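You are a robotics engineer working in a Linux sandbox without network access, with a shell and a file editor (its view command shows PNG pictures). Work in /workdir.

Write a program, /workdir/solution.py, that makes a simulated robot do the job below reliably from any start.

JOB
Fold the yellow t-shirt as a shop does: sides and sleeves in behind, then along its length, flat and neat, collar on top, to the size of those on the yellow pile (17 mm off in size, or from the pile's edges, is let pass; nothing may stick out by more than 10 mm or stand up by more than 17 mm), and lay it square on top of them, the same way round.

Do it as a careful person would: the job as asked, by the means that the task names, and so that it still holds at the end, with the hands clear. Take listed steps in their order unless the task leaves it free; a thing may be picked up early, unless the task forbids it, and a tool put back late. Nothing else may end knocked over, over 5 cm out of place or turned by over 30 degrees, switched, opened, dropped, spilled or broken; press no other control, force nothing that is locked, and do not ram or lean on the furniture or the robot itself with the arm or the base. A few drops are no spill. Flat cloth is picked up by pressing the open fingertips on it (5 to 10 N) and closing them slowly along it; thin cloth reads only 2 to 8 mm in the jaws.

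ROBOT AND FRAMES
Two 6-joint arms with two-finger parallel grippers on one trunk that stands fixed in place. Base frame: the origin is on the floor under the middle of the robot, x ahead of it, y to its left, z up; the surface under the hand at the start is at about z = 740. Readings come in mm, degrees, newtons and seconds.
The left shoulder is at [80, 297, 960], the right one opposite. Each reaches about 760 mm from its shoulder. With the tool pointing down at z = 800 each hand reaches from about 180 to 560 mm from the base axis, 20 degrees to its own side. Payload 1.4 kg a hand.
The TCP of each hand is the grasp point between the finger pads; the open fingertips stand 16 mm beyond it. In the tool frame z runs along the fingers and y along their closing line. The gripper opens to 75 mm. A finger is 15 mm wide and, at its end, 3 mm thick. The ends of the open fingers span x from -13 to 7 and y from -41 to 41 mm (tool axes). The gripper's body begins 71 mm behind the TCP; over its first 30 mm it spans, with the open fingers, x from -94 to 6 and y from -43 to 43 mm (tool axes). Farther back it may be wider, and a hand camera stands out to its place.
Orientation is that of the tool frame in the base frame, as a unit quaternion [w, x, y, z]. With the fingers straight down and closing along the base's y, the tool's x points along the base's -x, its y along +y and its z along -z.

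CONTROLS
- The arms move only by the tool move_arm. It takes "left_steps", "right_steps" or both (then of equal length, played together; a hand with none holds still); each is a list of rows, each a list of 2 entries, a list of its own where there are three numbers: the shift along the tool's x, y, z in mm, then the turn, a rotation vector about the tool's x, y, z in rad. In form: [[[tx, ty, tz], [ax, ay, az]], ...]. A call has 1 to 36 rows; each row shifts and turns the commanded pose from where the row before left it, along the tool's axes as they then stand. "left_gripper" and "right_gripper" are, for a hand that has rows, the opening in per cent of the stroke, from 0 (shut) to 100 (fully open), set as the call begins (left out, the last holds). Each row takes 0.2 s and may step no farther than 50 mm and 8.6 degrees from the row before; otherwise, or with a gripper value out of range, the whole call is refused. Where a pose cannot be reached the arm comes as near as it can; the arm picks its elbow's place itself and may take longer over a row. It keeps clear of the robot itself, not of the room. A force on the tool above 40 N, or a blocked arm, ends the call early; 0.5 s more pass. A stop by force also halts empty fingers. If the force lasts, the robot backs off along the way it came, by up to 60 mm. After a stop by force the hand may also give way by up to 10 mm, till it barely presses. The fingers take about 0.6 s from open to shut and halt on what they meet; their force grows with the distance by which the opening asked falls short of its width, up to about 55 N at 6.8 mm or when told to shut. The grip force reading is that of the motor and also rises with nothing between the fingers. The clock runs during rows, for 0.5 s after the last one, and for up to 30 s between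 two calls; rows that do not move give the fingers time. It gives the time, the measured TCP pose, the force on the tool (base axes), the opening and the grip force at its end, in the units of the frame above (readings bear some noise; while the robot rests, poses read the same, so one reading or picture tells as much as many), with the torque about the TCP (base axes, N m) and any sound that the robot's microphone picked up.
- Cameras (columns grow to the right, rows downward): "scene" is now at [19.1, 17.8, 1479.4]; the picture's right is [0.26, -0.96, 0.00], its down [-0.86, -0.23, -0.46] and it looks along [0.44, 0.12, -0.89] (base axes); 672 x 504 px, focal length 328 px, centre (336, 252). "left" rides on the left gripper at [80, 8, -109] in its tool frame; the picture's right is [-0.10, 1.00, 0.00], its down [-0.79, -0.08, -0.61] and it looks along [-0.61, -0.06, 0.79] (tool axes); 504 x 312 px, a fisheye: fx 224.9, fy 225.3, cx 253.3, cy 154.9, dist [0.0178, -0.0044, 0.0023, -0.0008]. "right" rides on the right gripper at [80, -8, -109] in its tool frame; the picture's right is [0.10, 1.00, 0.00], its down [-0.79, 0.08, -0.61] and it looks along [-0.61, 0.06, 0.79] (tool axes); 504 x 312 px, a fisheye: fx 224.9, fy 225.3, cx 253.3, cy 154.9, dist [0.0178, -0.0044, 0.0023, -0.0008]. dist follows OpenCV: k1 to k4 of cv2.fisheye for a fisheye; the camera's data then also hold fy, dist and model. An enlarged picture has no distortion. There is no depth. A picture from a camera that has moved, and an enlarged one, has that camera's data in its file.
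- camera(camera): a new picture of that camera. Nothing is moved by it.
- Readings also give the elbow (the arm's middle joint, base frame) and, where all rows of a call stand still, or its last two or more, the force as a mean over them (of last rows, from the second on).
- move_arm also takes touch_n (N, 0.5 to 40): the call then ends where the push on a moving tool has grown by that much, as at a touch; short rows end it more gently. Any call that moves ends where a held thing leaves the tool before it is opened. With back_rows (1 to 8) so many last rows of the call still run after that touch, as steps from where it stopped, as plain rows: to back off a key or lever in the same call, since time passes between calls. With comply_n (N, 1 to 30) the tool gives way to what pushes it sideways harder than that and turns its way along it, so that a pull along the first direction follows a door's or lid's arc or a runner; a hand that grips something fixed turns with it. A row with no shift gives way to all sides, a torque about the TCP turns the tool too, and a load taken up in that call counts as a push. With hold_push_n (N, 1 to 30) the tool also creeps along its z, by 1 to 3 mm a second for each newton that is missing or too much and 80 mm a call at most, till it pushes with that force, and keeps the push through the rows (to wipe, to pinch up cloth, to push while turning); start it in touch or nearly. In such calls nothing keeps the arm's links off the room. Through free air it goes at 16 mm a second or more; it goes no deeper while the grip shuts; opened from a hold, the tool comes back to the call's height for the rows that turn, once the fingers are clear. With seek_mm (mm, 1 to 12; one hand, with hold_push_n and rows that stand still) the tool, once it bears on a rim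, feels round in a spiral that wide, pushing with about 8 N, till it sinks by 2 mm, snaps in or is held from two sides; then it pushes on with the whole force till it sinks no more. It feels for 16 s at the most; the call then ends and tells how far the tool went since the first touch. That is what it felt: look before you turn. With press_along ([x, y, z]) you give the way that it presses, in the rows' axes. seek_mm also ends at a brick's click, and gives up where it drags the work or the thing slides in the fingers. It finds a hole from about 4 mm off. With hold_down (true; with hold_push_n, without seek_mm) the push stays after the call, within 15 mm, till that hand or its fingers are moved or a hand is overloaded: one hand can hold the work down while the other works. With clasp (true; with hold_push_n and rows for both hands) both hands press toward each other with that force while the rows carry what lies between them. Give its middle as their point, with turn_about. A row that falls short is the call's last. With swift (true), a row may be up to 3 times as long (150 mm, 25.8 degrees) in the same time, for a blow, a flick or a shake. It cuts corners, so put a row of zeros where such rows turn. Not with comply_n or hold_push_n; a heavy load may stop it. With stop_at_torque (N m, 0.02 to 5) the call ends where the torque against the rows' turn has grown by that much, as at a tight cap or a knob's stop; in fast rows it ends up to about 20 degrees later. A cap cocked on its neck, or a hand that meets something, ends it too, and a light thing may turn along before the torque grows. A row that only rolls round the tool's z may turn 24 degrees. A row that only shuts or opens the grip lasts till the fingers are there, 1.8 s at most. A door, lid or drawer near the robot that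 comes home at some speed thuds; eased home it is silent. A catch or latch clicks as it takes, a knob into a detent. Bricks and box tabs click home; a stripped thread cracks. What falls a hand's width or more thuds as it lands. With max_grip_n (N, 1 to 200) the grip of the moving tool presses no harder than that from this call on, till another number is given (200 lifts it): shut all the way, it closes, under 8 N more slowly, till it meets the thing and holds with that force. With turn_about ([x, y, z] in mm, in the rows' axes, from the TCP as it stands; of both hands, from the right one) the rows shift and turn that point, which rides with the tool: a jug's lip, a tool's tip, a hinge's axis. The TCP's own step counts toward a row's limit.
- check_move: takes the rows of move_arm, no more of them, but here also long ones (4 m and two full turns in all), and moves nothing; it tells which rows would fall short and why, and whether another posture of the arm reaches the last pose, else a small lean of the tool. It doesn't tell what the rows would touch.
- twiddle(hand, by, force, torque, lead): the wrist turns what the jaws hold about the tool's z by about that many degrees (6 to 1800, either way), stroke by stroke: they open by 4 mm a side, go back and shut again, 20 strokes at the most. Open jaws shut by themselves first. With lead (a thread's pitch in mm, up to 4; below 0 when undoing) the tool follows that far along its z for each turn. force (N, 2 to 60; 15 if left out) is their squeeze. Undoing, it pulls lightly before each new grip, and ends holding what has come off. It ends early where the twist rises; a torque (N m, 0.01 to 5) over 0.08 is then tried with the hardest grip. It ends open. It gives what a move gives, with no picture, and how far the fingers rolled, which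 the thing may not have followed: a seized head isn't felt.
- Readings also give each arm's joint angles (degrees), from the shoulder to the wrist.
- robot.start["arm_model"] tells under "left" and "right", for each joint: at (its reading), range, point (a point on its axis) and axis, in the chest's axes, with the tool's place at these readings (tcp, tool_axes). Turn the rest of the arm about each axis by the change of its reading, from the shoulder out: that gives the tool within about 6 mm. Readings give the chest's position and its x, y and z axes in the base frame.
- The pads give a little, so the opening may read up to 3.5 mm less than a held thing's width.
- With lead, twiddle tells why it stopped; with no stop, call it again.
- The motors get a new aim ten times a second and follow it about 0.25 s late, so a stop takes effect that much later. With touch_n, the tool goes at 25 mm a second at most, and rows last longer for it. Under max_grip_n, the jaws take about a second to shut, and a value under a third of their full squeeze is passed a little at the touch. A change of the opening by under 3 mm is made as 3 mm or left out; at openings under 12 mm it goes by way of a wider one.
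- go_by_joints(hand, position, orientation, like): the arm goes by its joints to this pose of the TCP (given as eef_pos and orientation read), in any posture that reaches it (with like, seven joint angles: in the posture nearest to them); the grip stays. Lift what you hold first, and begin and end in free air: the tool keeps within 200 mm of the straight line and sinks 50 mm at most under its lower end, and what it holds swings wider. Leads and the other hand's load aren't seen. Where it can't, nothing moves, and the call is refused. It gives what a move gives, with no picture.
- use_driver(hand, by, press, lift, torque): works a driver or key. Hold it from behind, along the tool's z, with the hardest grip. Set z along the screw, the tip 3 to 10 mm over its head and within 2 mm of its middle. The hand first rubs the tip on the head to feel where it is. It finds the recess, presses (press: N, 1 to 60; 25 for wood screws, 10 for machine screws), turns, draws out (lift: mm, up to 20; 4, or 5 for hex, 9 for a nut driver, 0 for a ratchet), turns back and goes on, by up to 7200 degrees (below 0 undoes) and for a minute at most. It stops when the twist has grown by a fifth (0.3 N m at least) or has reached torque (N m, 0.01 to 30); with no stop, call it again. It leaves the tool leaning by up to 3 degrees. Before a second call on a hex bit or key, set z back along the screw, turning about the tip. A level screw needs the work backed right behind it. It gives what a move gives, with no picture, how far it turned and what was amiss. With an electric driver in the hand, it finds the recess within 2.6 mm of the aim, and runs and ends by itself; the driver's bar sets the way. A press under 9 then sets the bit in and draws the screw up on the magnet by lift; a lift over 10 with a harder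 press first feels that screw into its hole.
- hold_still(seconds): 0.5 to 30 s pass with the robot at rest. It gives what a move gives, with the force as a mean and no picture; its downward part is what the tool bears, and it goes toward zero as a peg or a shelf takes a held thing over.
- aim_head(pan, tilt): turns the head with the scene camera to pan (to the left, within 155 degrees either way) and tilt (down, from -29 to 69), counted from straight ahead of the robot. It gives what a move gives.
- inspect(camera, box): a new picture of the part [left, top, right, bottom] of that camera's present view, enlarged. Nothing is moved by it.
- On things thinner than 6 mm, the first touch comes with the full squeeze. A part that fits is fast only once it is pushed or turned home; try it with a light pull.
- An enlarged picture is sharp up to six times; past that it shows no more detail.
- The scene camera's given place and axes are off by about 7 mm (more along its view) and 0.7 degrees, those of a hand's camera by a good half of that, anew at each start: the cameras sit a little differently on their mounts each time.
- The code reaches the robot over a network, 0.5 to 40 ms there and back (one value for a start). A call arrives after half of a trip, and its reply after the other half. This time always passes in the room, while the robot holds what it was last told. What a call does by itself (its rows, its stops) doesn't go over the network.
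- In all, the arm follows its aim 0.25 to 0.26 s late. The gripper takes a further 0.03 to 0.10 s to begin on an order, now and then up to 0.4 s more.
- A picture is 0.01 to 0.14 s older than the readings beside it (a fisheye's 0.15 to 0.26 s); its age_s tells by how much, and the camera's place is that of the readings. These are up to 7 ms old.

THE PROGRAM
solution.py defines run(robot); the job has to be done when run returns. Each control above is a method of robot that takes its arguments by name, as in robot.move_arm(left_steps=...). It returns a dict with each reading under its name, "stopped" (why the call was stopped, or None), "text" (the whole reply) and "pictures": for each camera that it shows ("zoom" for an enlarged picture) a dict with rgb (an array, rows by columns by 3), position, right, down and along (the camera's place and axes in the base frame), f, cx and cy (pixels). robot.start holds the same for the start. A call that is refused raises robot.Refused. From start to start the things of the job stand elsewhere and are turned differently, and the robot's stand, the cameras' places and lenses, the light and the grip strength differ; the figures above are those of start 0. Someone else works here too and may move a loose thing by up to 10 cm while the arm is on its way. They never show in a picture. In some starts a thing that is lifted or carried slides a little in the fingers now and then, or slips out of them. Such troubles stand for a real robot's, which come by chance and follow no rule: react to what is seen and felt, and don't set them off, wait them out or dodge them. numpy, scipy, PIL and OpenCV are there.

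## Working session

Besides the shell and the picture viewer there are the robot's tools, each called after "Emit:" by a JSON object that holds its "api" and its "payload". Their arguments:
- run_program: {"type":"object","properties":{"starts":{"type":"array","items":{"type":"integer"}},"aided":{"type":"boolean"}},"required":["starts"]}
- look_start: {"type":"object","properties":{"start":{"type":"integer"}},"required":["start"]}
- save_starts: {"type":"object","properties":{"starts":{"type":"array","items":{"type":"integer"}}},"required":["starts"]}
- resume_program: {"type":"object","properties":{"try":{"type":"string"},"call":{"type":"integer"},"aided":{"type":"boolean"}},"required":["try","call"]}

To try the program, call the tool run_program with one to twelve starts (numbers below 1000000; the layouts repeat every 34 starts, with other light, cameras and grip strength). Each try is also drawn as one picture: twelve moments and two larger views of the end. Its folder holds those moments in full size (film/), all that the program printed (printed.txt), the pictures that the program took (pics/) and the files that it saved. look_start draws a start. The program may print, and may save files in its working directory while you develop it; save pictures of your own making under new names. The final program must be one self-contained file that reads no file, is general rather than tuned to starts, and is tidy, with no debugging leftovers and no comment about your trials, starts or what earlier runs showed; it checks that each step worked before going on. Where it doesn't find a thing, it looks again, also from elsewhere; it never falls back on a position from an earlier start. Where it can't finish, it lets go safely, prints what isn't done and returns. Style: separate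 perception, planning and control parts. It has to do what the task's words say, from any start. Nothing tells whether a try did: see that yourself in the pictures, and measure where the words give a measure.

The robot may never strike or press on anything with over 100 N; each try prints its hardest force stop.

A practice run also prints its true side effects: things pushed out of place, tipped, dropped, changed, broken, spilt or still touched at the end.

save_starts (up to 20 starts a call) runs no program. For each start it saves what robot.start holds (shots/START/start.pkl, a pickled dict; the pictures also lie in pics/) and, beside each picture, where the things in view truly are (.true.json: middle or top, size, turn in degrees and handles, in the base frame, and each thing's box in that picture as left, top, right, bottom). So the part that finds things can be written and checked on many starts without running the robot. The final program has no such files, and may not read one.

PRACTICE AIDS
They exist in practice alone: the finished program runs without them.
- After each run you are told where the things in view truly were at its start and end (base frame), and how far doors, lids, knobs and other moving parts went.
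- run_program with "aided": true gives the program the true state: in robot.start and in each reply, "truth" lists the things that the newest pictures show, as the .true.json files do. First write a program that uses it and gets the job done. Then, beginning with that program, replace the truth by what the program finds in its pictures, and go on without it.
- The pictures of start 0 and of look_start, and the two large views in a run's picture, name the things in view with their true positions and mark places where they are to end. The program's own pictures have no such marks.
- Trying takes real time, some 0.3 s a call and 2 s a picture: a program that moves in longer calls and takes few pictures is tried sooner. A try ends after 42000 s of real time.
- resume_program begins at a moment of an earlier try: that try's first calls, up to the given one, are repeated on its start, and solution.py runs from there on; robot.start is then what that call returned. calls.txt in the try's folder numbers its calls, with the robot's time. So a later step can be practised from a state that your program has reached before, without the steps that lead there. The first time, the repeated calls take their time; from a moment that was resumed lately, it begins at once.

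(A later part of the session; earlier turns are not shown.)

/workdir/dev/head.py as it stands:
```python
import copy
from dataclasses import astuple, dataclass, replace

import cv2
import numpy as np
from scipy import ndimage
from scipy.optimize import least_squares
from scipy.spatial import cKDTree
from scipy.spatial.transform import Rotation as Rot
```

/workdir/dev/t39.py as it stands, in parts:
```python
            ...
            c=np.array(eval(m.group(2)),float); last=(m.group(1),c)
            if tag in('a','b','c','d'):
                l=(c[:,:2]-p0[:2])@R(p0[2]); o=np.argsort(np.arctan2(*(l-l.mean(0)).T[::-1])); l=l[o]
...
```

View /tmp/b.png

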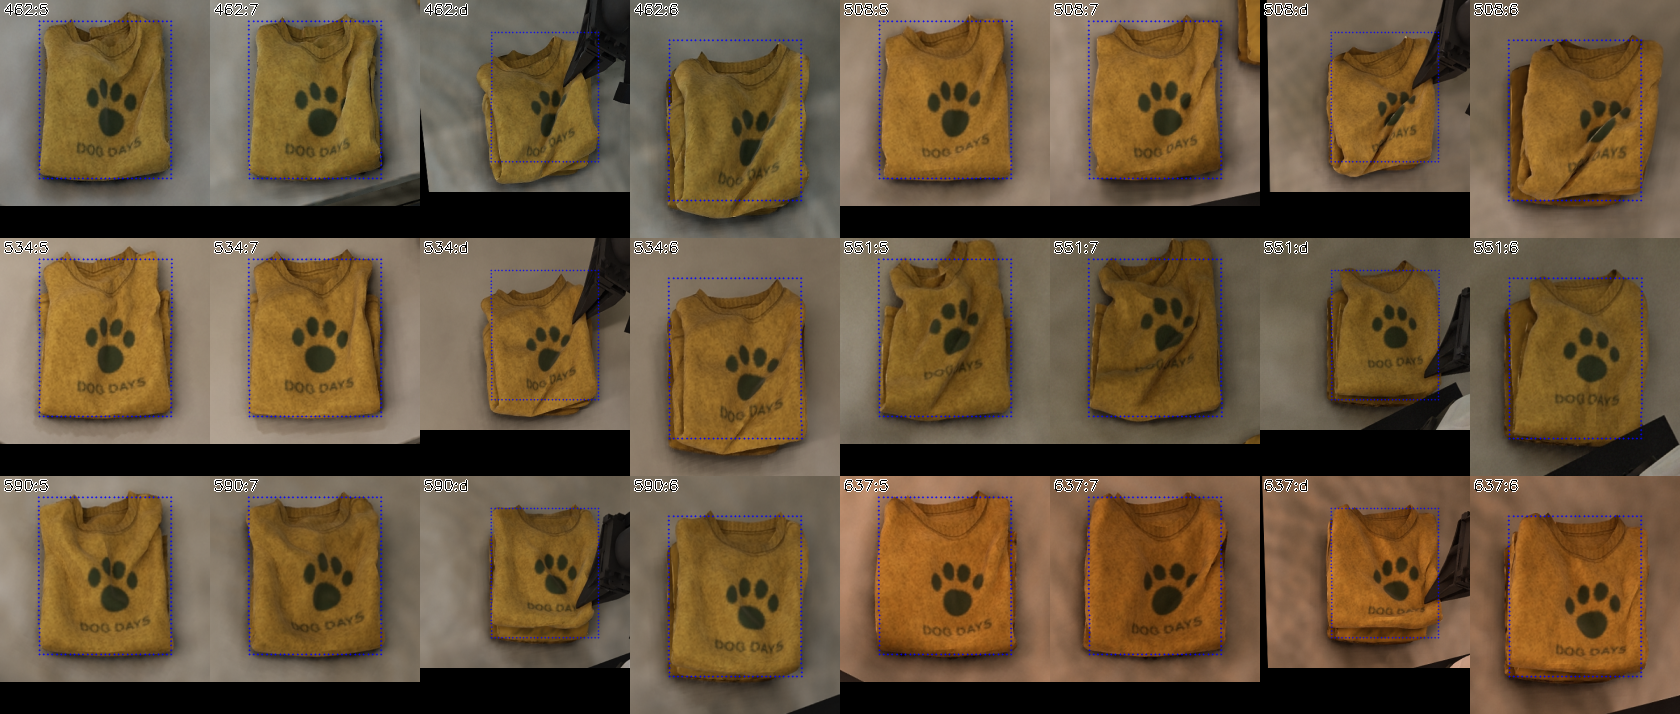

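View /tmp/a.png

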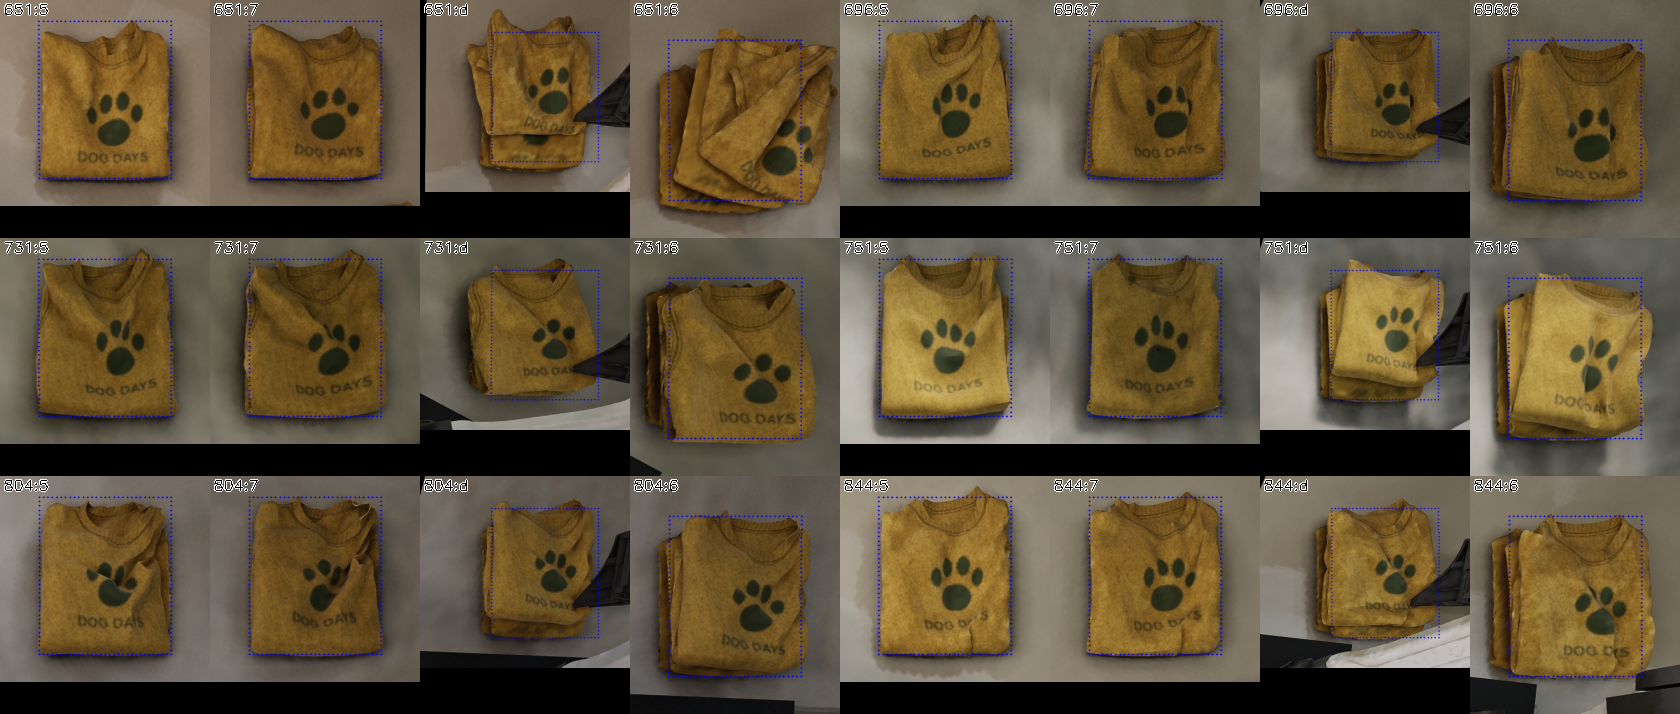

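```bash
cd /workdir/dev; sed -i "s/if tag in('a','b','c','d'):/if tag in('a','b','c','d','e','f'):/" t39.py; python3 t39.py 026 | grep -E "==|  [def] top" | cut -c1-150; for s in 651 508 551; do echo == $s; sed -n '/^7:/,$p' ../runs/026_start$s/log.txt | grep -vE "TRUTH|PRINT" | cut -c1-170; done
```

```text
== start462
  d top 837 tip [ 21. -53.] 791 [-85. -93.] [ 90. -63.] [ 53. 117.] [-143.   84.] [785. 786. 791. 794.]
  e top 837 tip [ 15. -77.] 792 [-99. -98.] [ 86. -96.] [72. 88.] [-130.   83.] [785. 788. 794. 801.]
  f top 839 tip [ 15. -81.] 795 [-99. -99.] [  77. -107.] [78. 79.] [-124.   84.] [785. 786. 793. 802.]
  f top 830 tip [ 15. -81.] 795 [-99. -99.] [  80. -104.] [78. 82.] [-124.   84.] [784. 785. 792. 802.]
== start508
  d top 834 tip [  3. -61.] 794 [-98. -84.] [ 95. -83.] [61. 98.] [-130.   87.] [792. 791. 791. 800.]
  e top 832 tip [  6. -72.] 793 [-96. -87.] [  98. -100.] [74. 85.] [-118.   85.] [792. 791. 790. 800.]
  f top 834 tip [ 12. -90.] 795 [-92. -96.] [  99. -128.] [95. 60.] [-97.  78.] [793. 795. 788. 799.]
  f top 829 tip [ 12. -90.] 795 [-92. -95.] [ 103. -126.] [99. 57.] [-99.  80.] [792. 789. 792. 797.]
== start534
  d top 827 tip [ 22. -66.] 799 [-101.  -90.] [ 92. -64.] [ 69. 110.] [-131.   93.] [794. 783. 792. 791.]
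  e top 822 tip [  8. -86.] 792 [-116.  -93.] [ 90. -91.] [81. 83.] [-123.   93.] [791. 784. 795. 794.]
  f top 828 tip [ 16. -89.] 798 [-108.  -99.] [ 94. -94.] [83. 81.] [-118.   86.] [795. 784. 793. 798.]
  f top 822 tip [ 16. -89.] 798 [-110. -100.] [ 93. -95.] [84. 81.] [-119.   87.] [793. 783. 793. 797.]
== start551
  d top 831 tip [-101.  -77.] 797 [-102.  -88.] [127. -87.] [119.  77.] [-108.   84.] [816. 761. 785. 804.]
  e top 831 tip [-111.  -76.] 797 [-112.  -88.] [120. -95.] [114.  72.] [-112.   85.] [816. 764. 786. 802.]
  f top 829 tip [-114.  -69.] 796 [-122.  -68.] [ 109. -104.] [128.  43.] [-113.   88.] [812. 768. 775. 803.]
  f top 824 tip [-114.  -69.] 796 [-124.  -83.] [ 110. -103.] [128.  43.] [-113.   88.] [810. 768. 776. 803.]
== start590
  d top 835 tip [-78. -60.] 798 [-94. -73.] [106. -98.] [110.  90.] [-93.  93.] [811. 773. 802. 794.]
  e top 831 tip [-93. -63.] 795 [-108.  -75.] [  95. -106.] [101.  82.] [-101.   91.] [808. 779. 804. 793.]
  f top 833 tip [-88. -57.] 797 [-110.  -66.] [  95. -106.] [101.  83.] [-101.   91.] [809. 779. 802. 793.]
  f top 818 tip [-88. -57.] 797 [-110.  -88.] [  95. -106.] [101.  83.] [-101.   91.] [790. 776. 802. 792.]
== start637
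  d top 826 tip [-49. -66.] 799 [-90. -95.] [108. -95.] [108.  89.] [-92.  97.] [807. 785. 805. 799.]
  e top 823 tip [-66. -67.] 796 [-106.  -95.] [  95. -106.] [93. 87.] [-98.  95.] [804. 789. 782. 798.]
  f top 824 tip [-63. -65.] 798 [-103.  -96.] [  95. -106.] [100.  79.] [-99.  95.] [807. 787. 807. 799.]
  f top 819 tip [-63. -65.] 798 [-108.  -94.] [  95. -106.] [101.  80.] [-98.  95.] [799. 787. 806. 798.]
== start651
  d top 826 tip [-42. -67.] 784 [-53. -79.] [123. -81.] [121. 118.] [-61.  96.] [784. 771. 764. 791.]
  e top 832 tip [-54. -75.] 785 [-67. -82.] [109. -97.] [114. 117.] [-64.  92.] [792. 772. 756. 791.]
  f top 834 tip [-82. -83.] 785 [-92. -91.] [  81. -114.] [105. 106.] [-82.  81.] [791. 767. 782. 791.]
  f top 835 tip [-82. -83.] 785 [-114. -111.] [  99. -140.] [129.  21.] [-47.  50.] [780. 789. 792. 796.]
== start696
  d top 829 tip [-83. -50.] 794 [-94. -76.] [112. -88.] [99. 84.] [-98.  98.] [815. 783. 803. 796.]
  e top 826 tip [-89. -51.] 794 [-103.  -77.] [107. -94.] [96. 80.] [-100.   97.] [812. 786. 804. 795.]
  f top 830 tip [-96. -46.] 798 [-108.  -74.] [ 98. -99.] [93. 76.] [-102.   99.] [816. 787. 803. 793.]
  f top 823 tip [-96. -46.] 798 [-111.  -88.] [  95. -101.] [93. 76.] [-103.  100.] [798. 785. 802. 793.]
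== start731
  d top 826 tip [-76. -78.] 794 [-89. -76.] [119. -57.] [ 95. 116.] [-109.  100.] [810. 783. 809. 793.]
  e top 824 tip [-95. -79.] 793 [-109.  -73.] [101. -75.] [91. 99.] [-111.  102.] [807. 784. 814. 792.]
  f top 829 tip [-100.  -91.] 799 [-116.  -84.] [ 94. -85.] [83. 87.] [-120.   90.] [813. 784. 815. 794.]
  f top 821 tip [-100.  -91.] 799 [-116. -104.] [ 92. -86.] [82. 87.] [-121.   89.] [795. 784. 815. 792.]
== start751
  d top 825 tip [-69. -64.] 793 [-86. -74.] [ 107. -119.] [140.  57.] [-63.  89.] [796. 769. 790. 790.]
  e top 829 tip [-78. -65.] 798 [-94. -84.] [  98. -123.] [125.  56.] [-78.  81.] [800. 775. 791. 789.]
  f top 827 tip [-88. -50.] 797 [-103.  -74.] [  73. -127.] [121.  50.] [-77.  89.] [799. 777. 794. 795.]
  f top 830 tip [-88. -50.] 797 [-103.  -84.] [  72. -124.] [121.  50.] [-80.  88.] [795. 767. 792. 788.]
== start804
  d top 826 tip [-69. -58.] 794 [-82. -75.] [111. -91.] [126.  81.] [-77. 106.] [803. 785. 792. 803.]
  e top 826 tip [-89. -63.] 796 [-101.  -82.] [  89. -108.] [113.  67.] [-89.  99.] [805. 787. 796. 801.]
  f top 828 tip [-88. -66.] 798 [-99. -88.] [  85. -110.] [108.  66.] [-95.  93.] [808. 785. 795. 801.]
  f top 825 tip [-88. -66.] 798 [-99. -98.] [  85. -110.] [108.  67.] [-95.  93.] [797. 782. 794. 801.]
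== start844
  d top 829 tip [-71. -56.] 793 [-92. -78.] [117. -87.] [108.  92.] [-95.  99.] [800. 776. 801. 791.]
  e top 832 tip [-90. -71.] 796 [-111.  -94.] [  99. -106.] [89. 76.] [-114.   83.] [804. 783. 805. 794.]
  f top 831 tip [-94. -67.] 795 [-114.  -91.] [  95. -110.] [88. 74.] [-115.   83.] [802. 784. 804. 792.]
  f top 818 tip [-94. -67.] 795 [-120.  -91.] [  95. -110.] [89. 75.] [-115.   84.] [790. 781. 803. 792.]
== 651
7: at [ 531.4 -382.3] 0.4 shift [ 6.  21.6] -0.5 left [96. 92. 92. 95. 96. 98. 95. 95. 91.] right [-91. -93. -93. -94. -97. -96. -96. -93. -94.] end 218 [194. 199. 217. 2
  right sees: change [ 3.4 -3.  -0.2] [-1.1 -0.3  0.2] share 0.42 n 167 surprise 4
[press 2] t=205.8 real=7229 gap=528
    r tip=[ 581.9 -471.   744.9] e=[ -0.  -11.2  -0.4] h/l/t=1/26/20 F=[-0.5 -1.8 17. ] o=53.2
[shut] t=208.0 real=7352 gap=527
    r tip=[ 587.4 -466.8  739.6] e=[ 5.5 -9.8 -1.6] h/l/t=1/22/17 F=[-2.8 -2.  14.4] o=3.5
  got [ 55.4 -84.9] edge -93.0 at 50
  drag at 50 grip [ 43.4 -79.9] span 311 turn -18 slip [-11.2  -9.5  -8.3  -7.6  -7. ] end 2.0 T [ 263.5 -489.4] -17.7 clamp [ 0.2 22.3]
[b] t=212.3 real=7585 gap=535
    r tip=[ 360.4 -554.1  797.4] e=[ -9.   -1.1 -42.6] h/l/t=-10/27/30 F=[ 2.7 -3.5  0. ] o=3.5
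  SLAB [370, -526, 771] -18 tilt 0
  SLAB [379, -524, 750] -20 tilt 0
[d] t=214.2 real=7680 gap=537
    r tip=[ 309.6 -577.1  784.3] e=[ 19.2   2.2 -13.7] h/l/t=-12/32/33 F=[ 1.2 -0.5 15.7] o=3.5
  SLAB [370, -526, 771] -18 tilt 0
  SLAB [379, -524, 750] -20 tilt 0
  TRUE ERROR [36.8 12.7] 1.7
[e] t=215.9 real=7759 gap=538
    r tip=[ 295.1 -580.2  785.2] e=[ 36.8  -3.2 -12.8] h/l/t=-11/38/33 F=[ 7.6 -1.2 10.5] o=3.5
  SLAB [370, -526, 771] -18 tilt 0
  SLAB [379, -524, 750] -20 tilt 0
  TRUE ERROR [27.5  6.4] -0.2
[f] t=217.5 real=7863 gap=538
    r tip=[ 266.6 -580.2  785. ] e=[ 36.2  -5.1 -13. ] h/l/t=-11/38/33 F=[ 6.8 -1.5 11.1] o=3.5
  SLAB [369, -526, 772] -18 tilt 0
  SLAB [379, -524, 750] -20 tilt 0
  TRUE ERROR [ 8.8 -5. ] -2.9
  SLAB [369, -555, 771] -32 tilt 0
  SLAB [376, -526, 750] -21 tilt 0
  TRUE ERROR [ 22.1 -21.6] 4.5
[end] t=232.7 real=8062 gap=491
    l tip=[150.5 541.6 998.6] e=[ 0.5  1.6 -1.4] h/l/t=69/10/-0 F=[-1.  -2.2 -1.2] o=68.2
    r tip=[  69.9 -542.7  939.4] e=[-20.1  -2.7 -60.6] h/l/t=-82/4/5 F=[-0.1 -2.7  0.2] o=74.9
== 508
7: at [219.8 -54.7] -11.2 shift [-1.   3.6] 0.3 left [83. 83. 90. 89. 89. 88. 86. 82. 82.] right [-75. -94. -90. -89. -86. -85. -84. -86. -84.] end 229 [222. 224. 228. 22
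  right sees: change [ 6.5 -0.   2.9] [-0.2 -1.   0. ] share 0.38 n 184 surprise 5
[press 2] t=182.1 real=5623 gap=428
    r tip=[ 340.7 -151.2  743.9] e=[-6.8 -0.1 -1.3] h/l/t=-12/9/13 F=[0.5 0.1 9.4] o=54.1
[shut] t=184.3 real=5819 gap=420
    r tip=[ 346.  -137.3  742.1] e=[2.5 0.2 1.8] h/l/t=-12/10/14 F=[-3.4 -3.  12.6] o=6.7
  got [139.8 -56.5] edge -85.0 at 144
  drag at 144 grip [142.8 -58.5] span 259 turn -0 slip [-1.1 -1.3 -1.5 -1.6 -1.7] end -2.0 T [ 326.4 -290.2] -11.5 clamp [-0.9 10. ]
[b] t=188.3 real=6263 gap=522
    r tip=[ 413.6 -294.4  836.5] e=[-4.2 -0.7 -3.5] h/l/t=-14/9/23 F=[-3.4  1.5 -0.1] o=6.0
  SLAB [452, -307, 771] -12 tilt 0
  SLAB [462, -308, 750] -14 tilt 0
[d] t=190.1 real=6530 gap=526
    r tip=[ 442.  -367.2  793.8] e=[-7.5  1.9 -4.2] h/l/t=-14/9/24 F=[-3.8  2.   0. ] o=6.0
  SLAB [454, -312, 771] -11 tilt 0
  SLAB [462, -309, 750] -14 tilt 0
  TRUE ERROR [-10.8  13.9] 7.0
[e] t=191.6 real=6692 gap=527
    r tip=[ 442.9 -378.5  793.2] e=[-5.   7.7 -4.8] h/l/t=-23/9/24 F=[ 4.  -0.9 -0.4] o=6.0
  SLAB [459, -321, 771] -13 tilt 0
  SLAB [464, -312, 750] -14 tilt 0
  TRUE ERROR [-10.4  13.2] 5.6
[f] t=193.4 real=6908 gap=527
    r tip=[ 445.1 -398.   794.9] e=[-2.7  3.4 -3.1] h/l/t=-30/10/24 F=[ 3.3 -1.5 -1.1] o=6.2
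  SLAB [465, -342, 771] -18 tilt 0
  SLAB [465, -317, 750] -14 tilt 0
  TRUE ERROR [-8.2 14.4] 5.1
  TRUE ERROR [-7.7 13.5] 4.1
[end] t=208.7 real=7124 gap=480
    l tip=[151.5 542.1 999.4] e=[ 1.5  2.1 -0.6] h/l/t=69/10/-0 F=[1.7 2.3 1.7] o=67.4
    r tip=[  88.4 -541.1 1001.4] e=[-1.6 -1.1  1.4] h/l/t=-82/11/-1 F=[ 0.6 -1.7  1.2] o=74.7
== 551
7: at [ 508.1 -276.4] -25.7 shift [-7.  12.8] 1.6 left [80. 92. 92. 90. 90. 89. 87. 85. 61.] right [-80. -94. -91. -91. -90. -87. -88. -85. -84.] end 252 [154. 251. 252. 
  right sees: change [-9.  -0.4  4.3] [-0.5 -0.3 -0.1] share 0.68 n 398 surprise 15
[press 2] t=176.1 real=5374 gap=523
    r tip=[ 511.9 -363.8  746.7] e=[-8.4  2.5  1.4] h/l/t=-27/9/14 F=[ 3.9 -0.6 10.8] o=54.0
[shut] t=178.2 real=5601 gap=523
    r tip=[ 518.8 -358.8  744.8] e=[ 0.9 -7.6  1.8] h/l/t=-27/11/14 F=[-3.8 -0.3  9.4] o=6.5
  got [ 45.4 -69.6] edge -91.0 at 50
  drag at 50 grip [ 33.4 -64.6] span 342 turn -2 slip [15.2  6.1  0.2 -3.7 -6.1] end 2.0 T [ 178.5 -350. ] -27.2 clamp [-1.2 10.6]
[b] t=182.8 real=5991 gap=532
    r tip=[ 264.7 -415.9  838.8] e=[-4.8  3.9 -1.2] h/l/t=-23/10/24 F=[ 2.1 -1.6 -0.3] o=6.2
  SLAB [309, -401, 771] -27 tilt 0
  SLAB [317, -397, 750] -30 tilt 0
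[d] t=184.6 real=6194 gap=536
    r tip=[ 184.  -423.4  796.9] e=[-3.2  3.  -1.1] h/l/t=-25/11/24 F=[1.4 1.  0.8] o=6.2
  SLAB [309, -401, 771] -27 tilt 0
  SLAB [317, -397, 750] -30 tilt 0
  TRUE ERROR [14.  -3.6] 0.4
[e] t=185.9 real=6286 gap=528
    r tip=[ 175.8 -418.2  796.8] e=[-0.5 -2.3 -1.2] h/l/t=-25/12/23 F=[ 1.8 -1.4 -0.8] o=6.2
  SLAB [309, -401, 771] -27 tilt 0
  SLAB [317, -397, 750] -30 tilt 0
  TRUE ERROR [ 8.  -7.3] -1.2
  SHORT ['right'] row 1 (row 1: the arm would meet the robot's body; short by 5.0 mm and 1.0 degrees)
  STOP stopped in row 3 (right hand): the force on the tool changed by as much as was asked; the commanded pose now lies on the row's line, as far along as the tool got
  hard goal miss 23 gap 534 r [ 173. -409.  798.] q [-48.  18. 130.  46.  74. -20.]
[f] t=189.4 real=6639 gap=534
    r tip=[ 176.2 -410.4  795.6] e=[ 3.2 -1.9 -2.4] h/l/t=-31/-8/20 F=[-0.5  1.   0.7] o=6.2
  SLAB [308, -401, 771] -27 tilt 0
  SLAB [317, -397, 750] -30 tilt 0
  TRUE ERROR [  6.8 -15.2] -6.3
  SLAB [308, -401, 771] -27 tilt 0
  SLAB [317, -397, 750] -30 tilt 0
  TRUE ERROR [  7.2 -15.2] -6.2
[end] t=202.7 real=7436 gap=471
    l tip=[ 151.8  541.6 1000.6] e=[1.8 1.6 0.6] h/l/t=69/11/-0 F=[-0.4 -0.2 -1.2] o=68.2
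    r tip=[  85.1 -536.   995. ] e=[-4.9  4.  -5. ] h/l/t=-83/10/-1 F=[ 0.5  0.  -2.1] o=75.0
```

```bash
cd /workdir/dev; python3 stereo.py 026 6 2>&1 | tail -14
```

```text
(no output)
```

View /tmp/a.png

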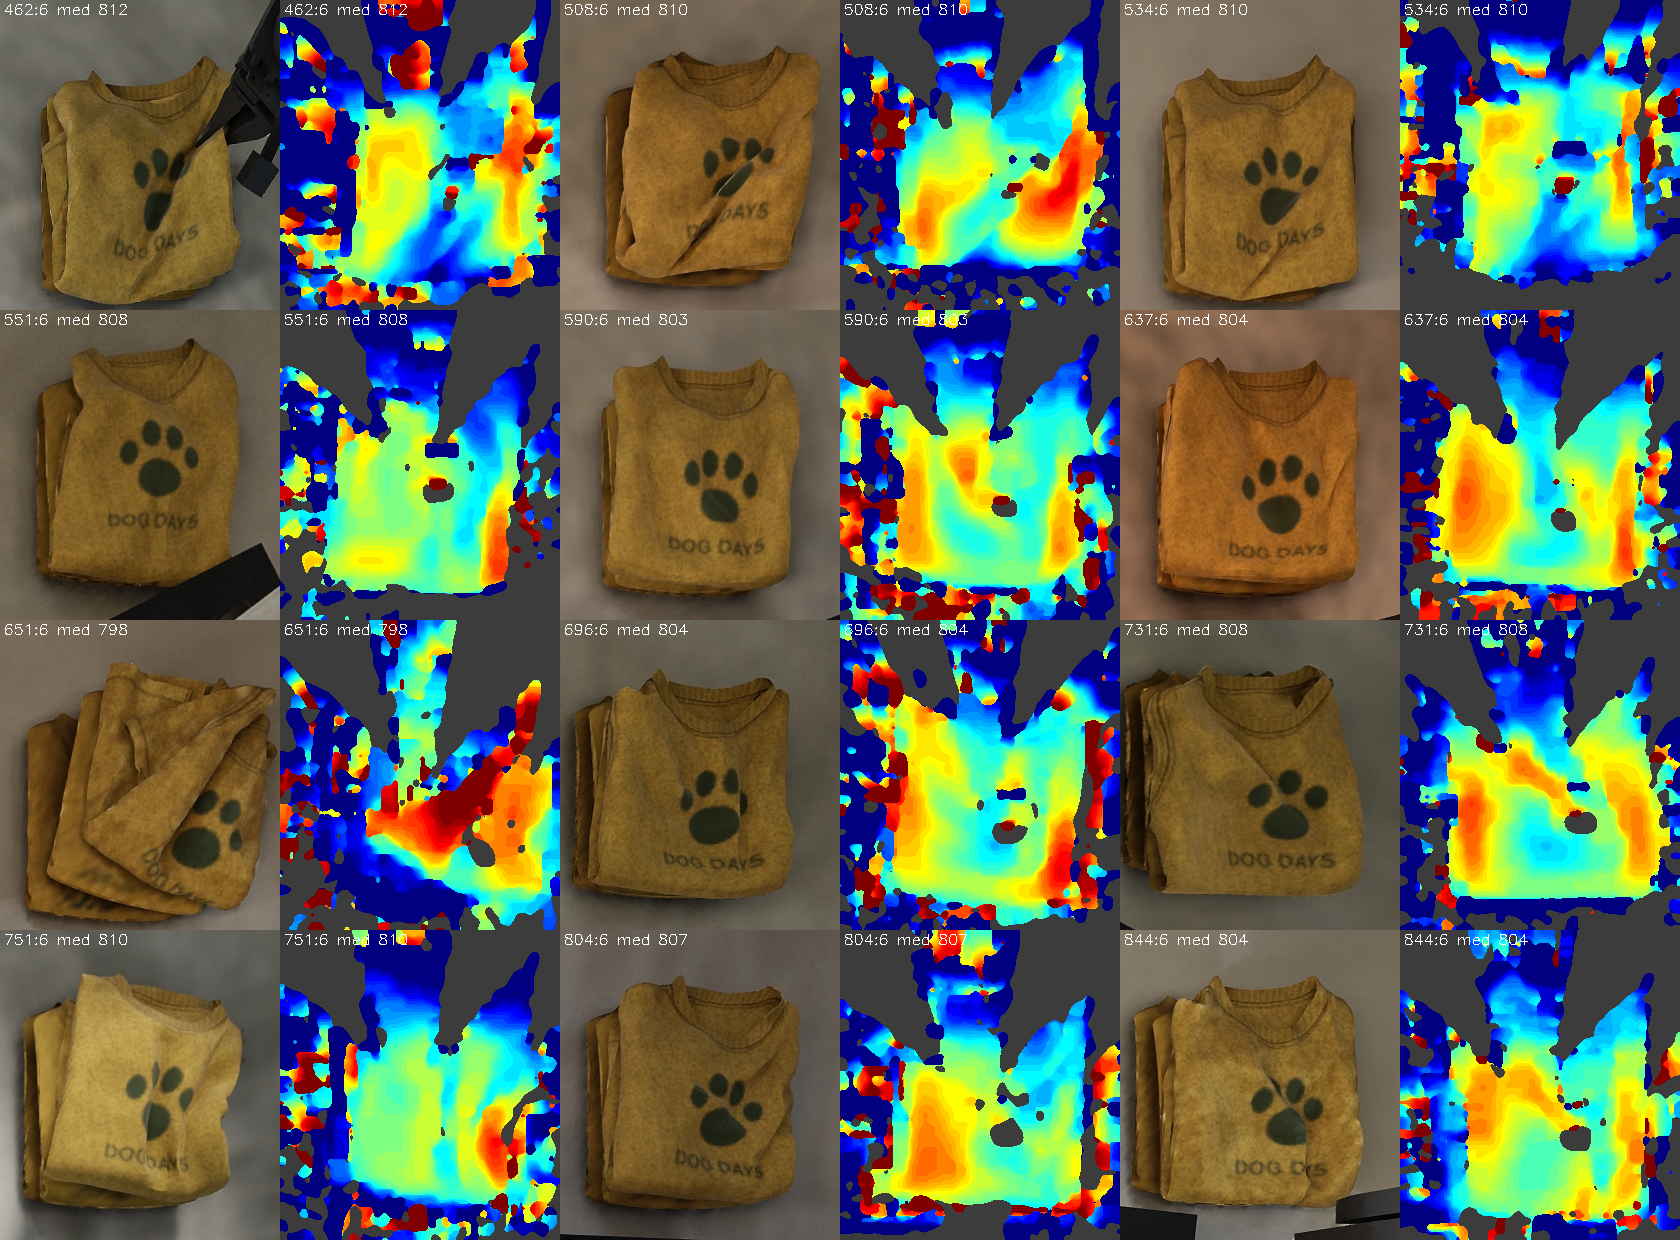

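```bash
cd /workdir/runs; grep -vE "TRUTH|PRINT|SLAB" 026_start651/log.txt | sed -n '/^2:/,/^7:/p' | cut -c1-230; head -3 026_start651/calls.txt | cut -c1-300; ls 026_start651
```

```text
2: shift [ -6.1 -10.8] 0.8 share 0.99 strain 0.7
  far edge [81. 84. 83. 83. 81. 79. 81. 81. 84. 86.]
  left sees: change [ 0.9  0.  -3.1] [ 0.9  0.1 -0. ] share 0.92 n 423 surprise 5
  right sees: change [ 4.  -3.  -7.1] [-0.2  1.5  0.4] share 0.83 n 419 surprise 21
[press 12] t=87.2 real=1732 gap=40
    l tip=[579.  325.8 734. ] e=[3.8 1.  4. ] h/l/t=45/8/-1 F=[ 3.8  0.4 10.8] o=40.2
    r tip=[304.4 175.  737.3] e=[0.3 2.8 7.3] h/l/t=46/10/-2 F=[ 0.1 -0.7  8.9] o=42.7
  left touch: off -9.0 sd 3.0
  right touch: off -5.7 sd 2.9
  landed {'left': (array([ 5.7, -3.7, -5.4]), 2.4, np.float64(9.3)), 'right': (array([ 4.2, -1.8, -2.5]), 1.8, np.float64(10.7))}
  MISSED ['right']
  hard goal miss 20 gap 30 r [309. 168. 770.] q [63. 64. 50. 53. 95. 17.]
[press 7] t=96.2 real=2289 gap=48
    r tip=[308.  171.1 738.5] e=[-3.3  5.9  3.5] h/l/t=46/22/-1 F=[ 0.7  1.3 14.6] o=49.7
  right touch: off -4.5 sd 2.7
  landed {'right': (array([11.3, -6.6, -2.7]), 2.4, np.float64(14.3))}
  held {'left': array([  8.5, -14.7]), 'right': array([307.6, -85.7])} got {'left': array([  7.1, -29.1]), 'right': array([ 304.4, -108. ])}
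  far edge moved [-10.  -9.  -7.  -8.  -6.  -4.  -6.  -9.]
[laid] t=102.6 real=2764 gap=93
    l tip=[625.  282.9 767.7] e=[ 8.6 -0.9  3.7] h/l/t=46/15/-3 F=[1.2 0.2 0.8] o=2.4
    r tip=[436.1  32.  785.3] e=[-4.4 -4.9 -4.7] h/l/t=46/14/-1 F=[-0.3  0.1  0.7] o=2.4
3: at [654.3 264.7] -130.1 shift [ -4.  -38.9] 4.0 left [85. 88. 89. 89. 89. 88. 87. 86. 85. 85.] right [-91. -91. -89. -88. -86. -84. -84. -87. -90. -96.] end 429 [404. 414. 422. 417. 416. 416. 419. 425. 428. 420.]
  left sees: change [-1.2 -5.9 -1.9] [ 0.1  1.  -0.9] share 0.93 n 670 surprise 13
[press 7] t=122.2 real=3132 gap=322
    l tip=[337.7  17.8 739.1] e=[-4.4  3.9  2.1] h/l/t=-41/15/5 F=[ 2.1 -1.5  9.9] o=53.9
  left touch: off -5.9 sd 2.9
  landed {'left': (array([ 1.3,  9.6, -4.5]), 2.4, np.float64(13.0))}
  right sees: change [5.9 1.5 2.2] [ 0.5 -0.8 -0.1] share 0.53 n 201 surprise 3
[press 2] t=137.4 real=4263 gap=48
    r tip=[ 434.5 -101.   740.3] e=[-10.7 -12.2  -0.7] h/l/t=137/12/-10 F=[-0.3  2.  17.8] o=53.5
  right touch: off -3.7 sd 3.0
  landed {'right': (array([-28.1, -30.7,  -6.8]), 0.0, np.float64(18.9))}
  MISSED ['right']
[press 2] t=144.6 real=4810 gap=37
    r tip=[437.8 -85.7 742.8] e=[-7.6 -3.3  1.8] h/l/t=138/13/-11 F=[ 0.1  2.6 18.8] o=61.6
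  right touch: off -1.2 sd 2.8
  landed {'right': (array([-14.8,  -5.6,  -4.6]), 3.5, np.float64(16.3))}
  corners {'left': (408.0, -77.0), 'right': (420.0, 68.0)} got {'left': array([383.1, -87.3]), 'right': array([418.9,  60.3])}
[towed] t=152.1 real=5371 gap=60
    l tip=[183.5  22.7 925.6] e=[ 1.2  1.  -2.1] h/l/t=-63/33/3 F=[ 1.3 -2.2  0.7] o=2.1
    r tip=[ 237.9 -125.3  899.5] e=[-15.8 -11.6 -22.8] h/l/t=117/26/-9 F=[2.  0.3 0. ] o=3.1
  hem guess [469.2  72.2] -153.9 found [-12.5  -6.3] -1.7 share 0.79 hands [289.7  14.9]
[laid] t=157.3 real=5809 gap=54
    l tip=[435.3 154.7 789.8] e=[-1.1  1.1 -5.2] h/l/t=-66/32/-1 F=[-3.  -0.8 -0.4] o=2.1
    r tip=[479.4   7.  794.3] e=[-13.9  -4.4  -0.7] h/l/t=115/26/-5 F=[-5.7 -3.  -0.8] o=3.1
5: at [301.4  11.9] 21.0 shift [1.  7.8] -3.4 left [92. 90. 88. 88. 89. 89. 89. 88. 90.] right [-92. -89. -89. -88. -89. -90. -89. -91. -87.] end 222 [194. 208. 211. 222. 204. 201. 197. 194. 202. 205.]
PILE [ 365.5 -522. ] -17.7 share 1.00
PLAN cost 4.8 at 50 (array([ 637.8, -402.2]), 1)
  right sees: change [ 1.4 -1.8 -4.3] [-0.7 -0.3  0.3] share 0.30 n 134 surprise 6
[press 2] t=180.0 real=6111 gap=361
    r tip=[442.5 -19.4 745.2] e=[ -8.9 -10.   -0. ] h/l/t=23/18/15 F=[-0.3  0.6 14.6] o=53.9
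[shut] t=182.2 real=6294 gap=356
    r tip=[442.1  -5.4 744.4] e=[4.6 1.  2.8] h/l/t=22/16/16 F=[-2.1 -4.6 11.2] o=6.6
  got [125.2 -66.6] edge -89.0 at 132.4242921107387
  stage at 132 got 125 span 509 turn -20 to [ 525.8 -404. ] 0.9
[staged] t=188.7 real=6920 gap=526
    r tip=[ 655.2 -454.2  752. ] e=[ 3.4  4.7 -4. ] h/l/t=6/38/12 F=[-5.8  2.8  3.9] o=5.9
  hard goal miss 22 gap 527 r [ 653. -507.  836.] q [-24.  67.  35.  45.  72. -20.]
7: at [ 531.4 -382.3] 0.4 shift [ 6.  21.6] -0.5 left [96. 92. 92. 95. 96. 98. 95. 95. 91.] right [-91. -93. -93. -94. -97. -96. -96. -93. -94.] end 218 [194. 199. 217. 207. 202. 198. 195. 200. 209. 216.]
1 1.1 s aim_head
2 3.5 s move_arm
3 5.9 s move_arm
calls.txt
film
film.png
log.txt
pics
printed.txt
shots.pkl
solution.py
survey_6.pkl
survey_6.pkl.h
top_0.png
top_1.png
top_2.png
top_3.png
top_5.png
top_6.png
top_7.png
top_b.png
top_d.png
top_e.png
top_f.png
top_l.png
top_p.png
top_t.png
```

```bash
cd /workdir/runs; for s in 462 508 534 551 590 637 651 696 731 751 804 844; do echo "== $s VAR $((s/34%2))"; sed -n '/^3:/,/^5:/p' 026_start$s/log.txt | grep -E "landed|corners \{|hem guess" | sed 's/np.float64//g; s/array//g' | cut -c1-200; done; echo; grep -h "STOP" 02[2-6]*/log.txt | sed -E 's/row [0-9]+//' | cut -c1-110 | sort | uniq -c | sort -rn | head; for d in 02[3-6]*; do grep -E "SLAB.* 77[0-9]\]" $d/log.txt | sed -n '1p;$p' | tr '\n' ' ' | sed "s/^/$d /; s/tilt 0//g"; echo; done | awk '{gsub(/[\[\],]/,""); dx=$3-$8; dy=$4-$9; if (dx*dx+dy*dy>100) print}'
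```

```text
== 462 VAR 1
  landed {'left': (([10.8,  1.2, -3.6]), 2.9, (14.9))}
  landed {'right': (([15.1,  9.6, -5. ]), 4.2, (10.9))}
  corners {'left': (415.0, -74.0), 'right': (420.0, 70.0)} got {'left': ([391.8, -70.9]), 'right': ([387.6,  74. ])}
  hem guess [481.2  65.2] -156.2 found [ 1.9 10.7] -1.5 share 0.78 hands [283.8  -3.5]
== 508 VAR 0
  landed {'left': (([ 6.1,  5.2, -4.6]), 2.8, (10.4)), 'right': (([ 7.2,  5.1, -3.9]), 4.4, (10.1))}
  corners {'left': (409.0, -69.0), 'right': (417.5, 69.5)} got {'left': ([386.1, -67.8]), 'right': ([393.9,  71.5])}
  hem guess [478.2  67.6] -155.5 found [ 0.4 -1.2] 1.4 share 0.44 hands [283.3  -5.9]
== 534 VAR 1
  landed {'left': (([ 7.8,  0.7, -2.2]), 2.5, (17.0))}
  landed {'right': (([ 7.6,  3.1, -4. ]), 4.8, (11.1))}
  corners {'left': (426.0, -71.0), 'right': (429.0, 71.0)} got {'left': ([404.4, -66.5]), 'right': ([406.5,  74.4])}
  hem guess [493.5  62. ] -157.7 found [21.1 23.9] -0.8 share 0.71 hands [274.7 -20.3]
== 551 VAR 0
  landed {'left': (([ 2.9,  8.1, -4.2]), 2.3, (9.0)), 'right': (([12.1,  3.6, -4.3]), 4.1, (9.5))}
  corners {'left': (423.0, -67.0), 'right': (421.5, 68.5)} got {'left': ([400.1, -70.4]), 'right': ([395.7,  74.9])}
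  hem guess [488.6  66.5] -156.6 found [ 8.7 -5.4] 2.7 share 0.77 hands [284.   -8.2]
== 590 VAR 1
  landed {'left': (([10.3,  6.5, -1.6]), 2.3, (16.0))}
  landed {'right': (([ 8.4,  1.3, -7.5]), 4.2, (9.8))}
  corners {'left': (412.0, -73.0), 'right': (417.0, 71.0)} got {'left': ([385.1, -73.4]), 'right': ([395.3,  76.2])}
  hem guess [479.8  60.9] -156.9 found [ 7.8 15.1] -4.7 share 0.80 hands [275.    7.5]
== 637 VAR 0
  landed {'left': (([ 8.9,  3.6, -3.8]), 3.2, (10.6)), 'right': (([ 7.5,  2.6, -2.8]), 4.3, (12.4))}
  corners {'left': (420.0, -69.0), 'right': (414.0, 73.0)} got {'left': ([396.2, -65.2]), 'right': ([391.9,  76.6])}
  hem guess [485.1  61.3] -157.2 found [ 11.5 -39.7] 5.9 share 0.60 hands [278.6  11.1]
== 651 VAR 1
  landed {'left': (([ 1.3,  9.6, -4.5]), 2.4, (13.0))}
  landed {'right': (([-28.1, -30.7,  -6.8]), 0.0, (18.9))}
  landed {'right': (([-14.8,  -5.6,  -4.6]), 3.5, (16.3))}
  corners {'left': (408.0, -77.0), 'right': (420.0, 68.0)} got {'left': ([383.1, -87.3]), 'right': ([418.9,  60.3])}
  hem guess [469.2  72.2] -153.9 found [-12.5  -6.3] -1.7 share 0.79 hands [289.7  14.9]
== 696 VAR 0
  landed {'left': (([ 1.9,  3.3, -5.7]), 2.8, (13.5)), 'right': (([ 5.3, -0.8, -5.1]), 3.6, (10.7))}
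  corners {'left': (399.0, -71.0), 'right': (415.0, 71.0)} got {'left': ([380.2, -71.7]), 'right': ([397.2,  75.6])}
  hem guess [471.6  67. ] -155.1 found [ 1.2 -3.4] 0.9 share 0.81 hands [276.4  -1.2]
== 731 VAR 1
  landed {'left': (([-0.7,  6.3, -4. ]), 4.2, (13.6))}
  landed {'right': (([12.8,  8.3, -4.9]), 4.0, (10.7))}
  corners {'left': (407.0, -79.0), 'right': (416.0, 73.0)} got {'left': ([392.4, -85.2]), 'right': ([386.1,  76.4])}
  hem guess [474.4  65.8] -155.5 found [ 2.2 17.1] -3.8 share 0.70 hands [277.8   1.3]
== 751 VAR 0
  landed {'left': (([ 7.4,  1.6, -4.9]), 3.2, (9.4)), 'right': (([ 7.8,  2.1, -6.6]), 3.8, (10.9))}
  corners {'left': (419.0, -70.0), 'right': (424.0, 69.0)} got {'left': ([397.8, -65.5]), 'right': ([402.2,  73.4])}
  hem guess [485.1  72.5] -155.2 found [ -2.  -19.1] 0.3 share 0.74 hands [294.1  17.7]
== 804 VAR 1
  landed {'left': (([ 23. , -11.6,  -3.6]), 3.5, (13.9))}
  landed {'right': (([10.2,  3.8, -2.5]), 3.8, (8.4))}
  corners {'left': (409.0, -71.0), 'right': (405.0, 71.5)} got {'left': ([383.8, -22.9]), 'right': ([380.3,  76.5])}
  hem guess [470.2  64.1] -155.5 found [-7.1 23.5] -0.0 share 0.98 hands [282.1 -23.3]
== 844 VAR 0
  landed {'left': (([13.6,  4.3, -4. ]), 3.8, (12.3)), 'right': (([11.9,  3.8, -2.3]), 3.8, (6.8))}
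  corners {'left': (408.0, -72.0), 'right': (418.0, 75.0)} got {'left': ([380.7, -64.9]), 'right': ([392.2,  81.2])}
  hem guess [477.2  69.3] -155.1 found [  6.1 -11.3] 2.6 share 0.80 hands [277.6  -1.1]

     21   STOP stopped in  (right hand): the force on the tool changed by as much as was asked; the commanded pose now
      8   STOP stopped in  (left hand): the force on the tool changed by as much as was asked; the commanded pose now 
      6   STOP stopped in  (right hand): the arm was blocked; the commanded pose is now the measured one
      1   STOP stopped in  (right hand): the held thing left the tool; the commanded pose is now the measured one
      1   STOP stopped in  (left hand): the held thing left the tool; the commanded pose is now the measured one
      1   STOP stopped in  (left hand): the force on the tool passed its limit at 40 N (the readings are from after th
023_start14   SLAB 275 -351 771 3    SLAB 275 -367 771 0  
023_start227   SLAB 363 -329 771 2    SLAB 364 -350 771 2  
024_start302   SLAB 484 -344 771 -20    SLAB 483 -359 771 -17  
025_start202   SLAB 452 -307 771 -12    SLAB 474 -324 771 -12  
026_start508   SLAB 452 -307 771 -12    SLAB 465 -342 771 -18  
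026_start651   SLAB 370 -526 771 -18    SLAB 369 -555 771 -32  
```

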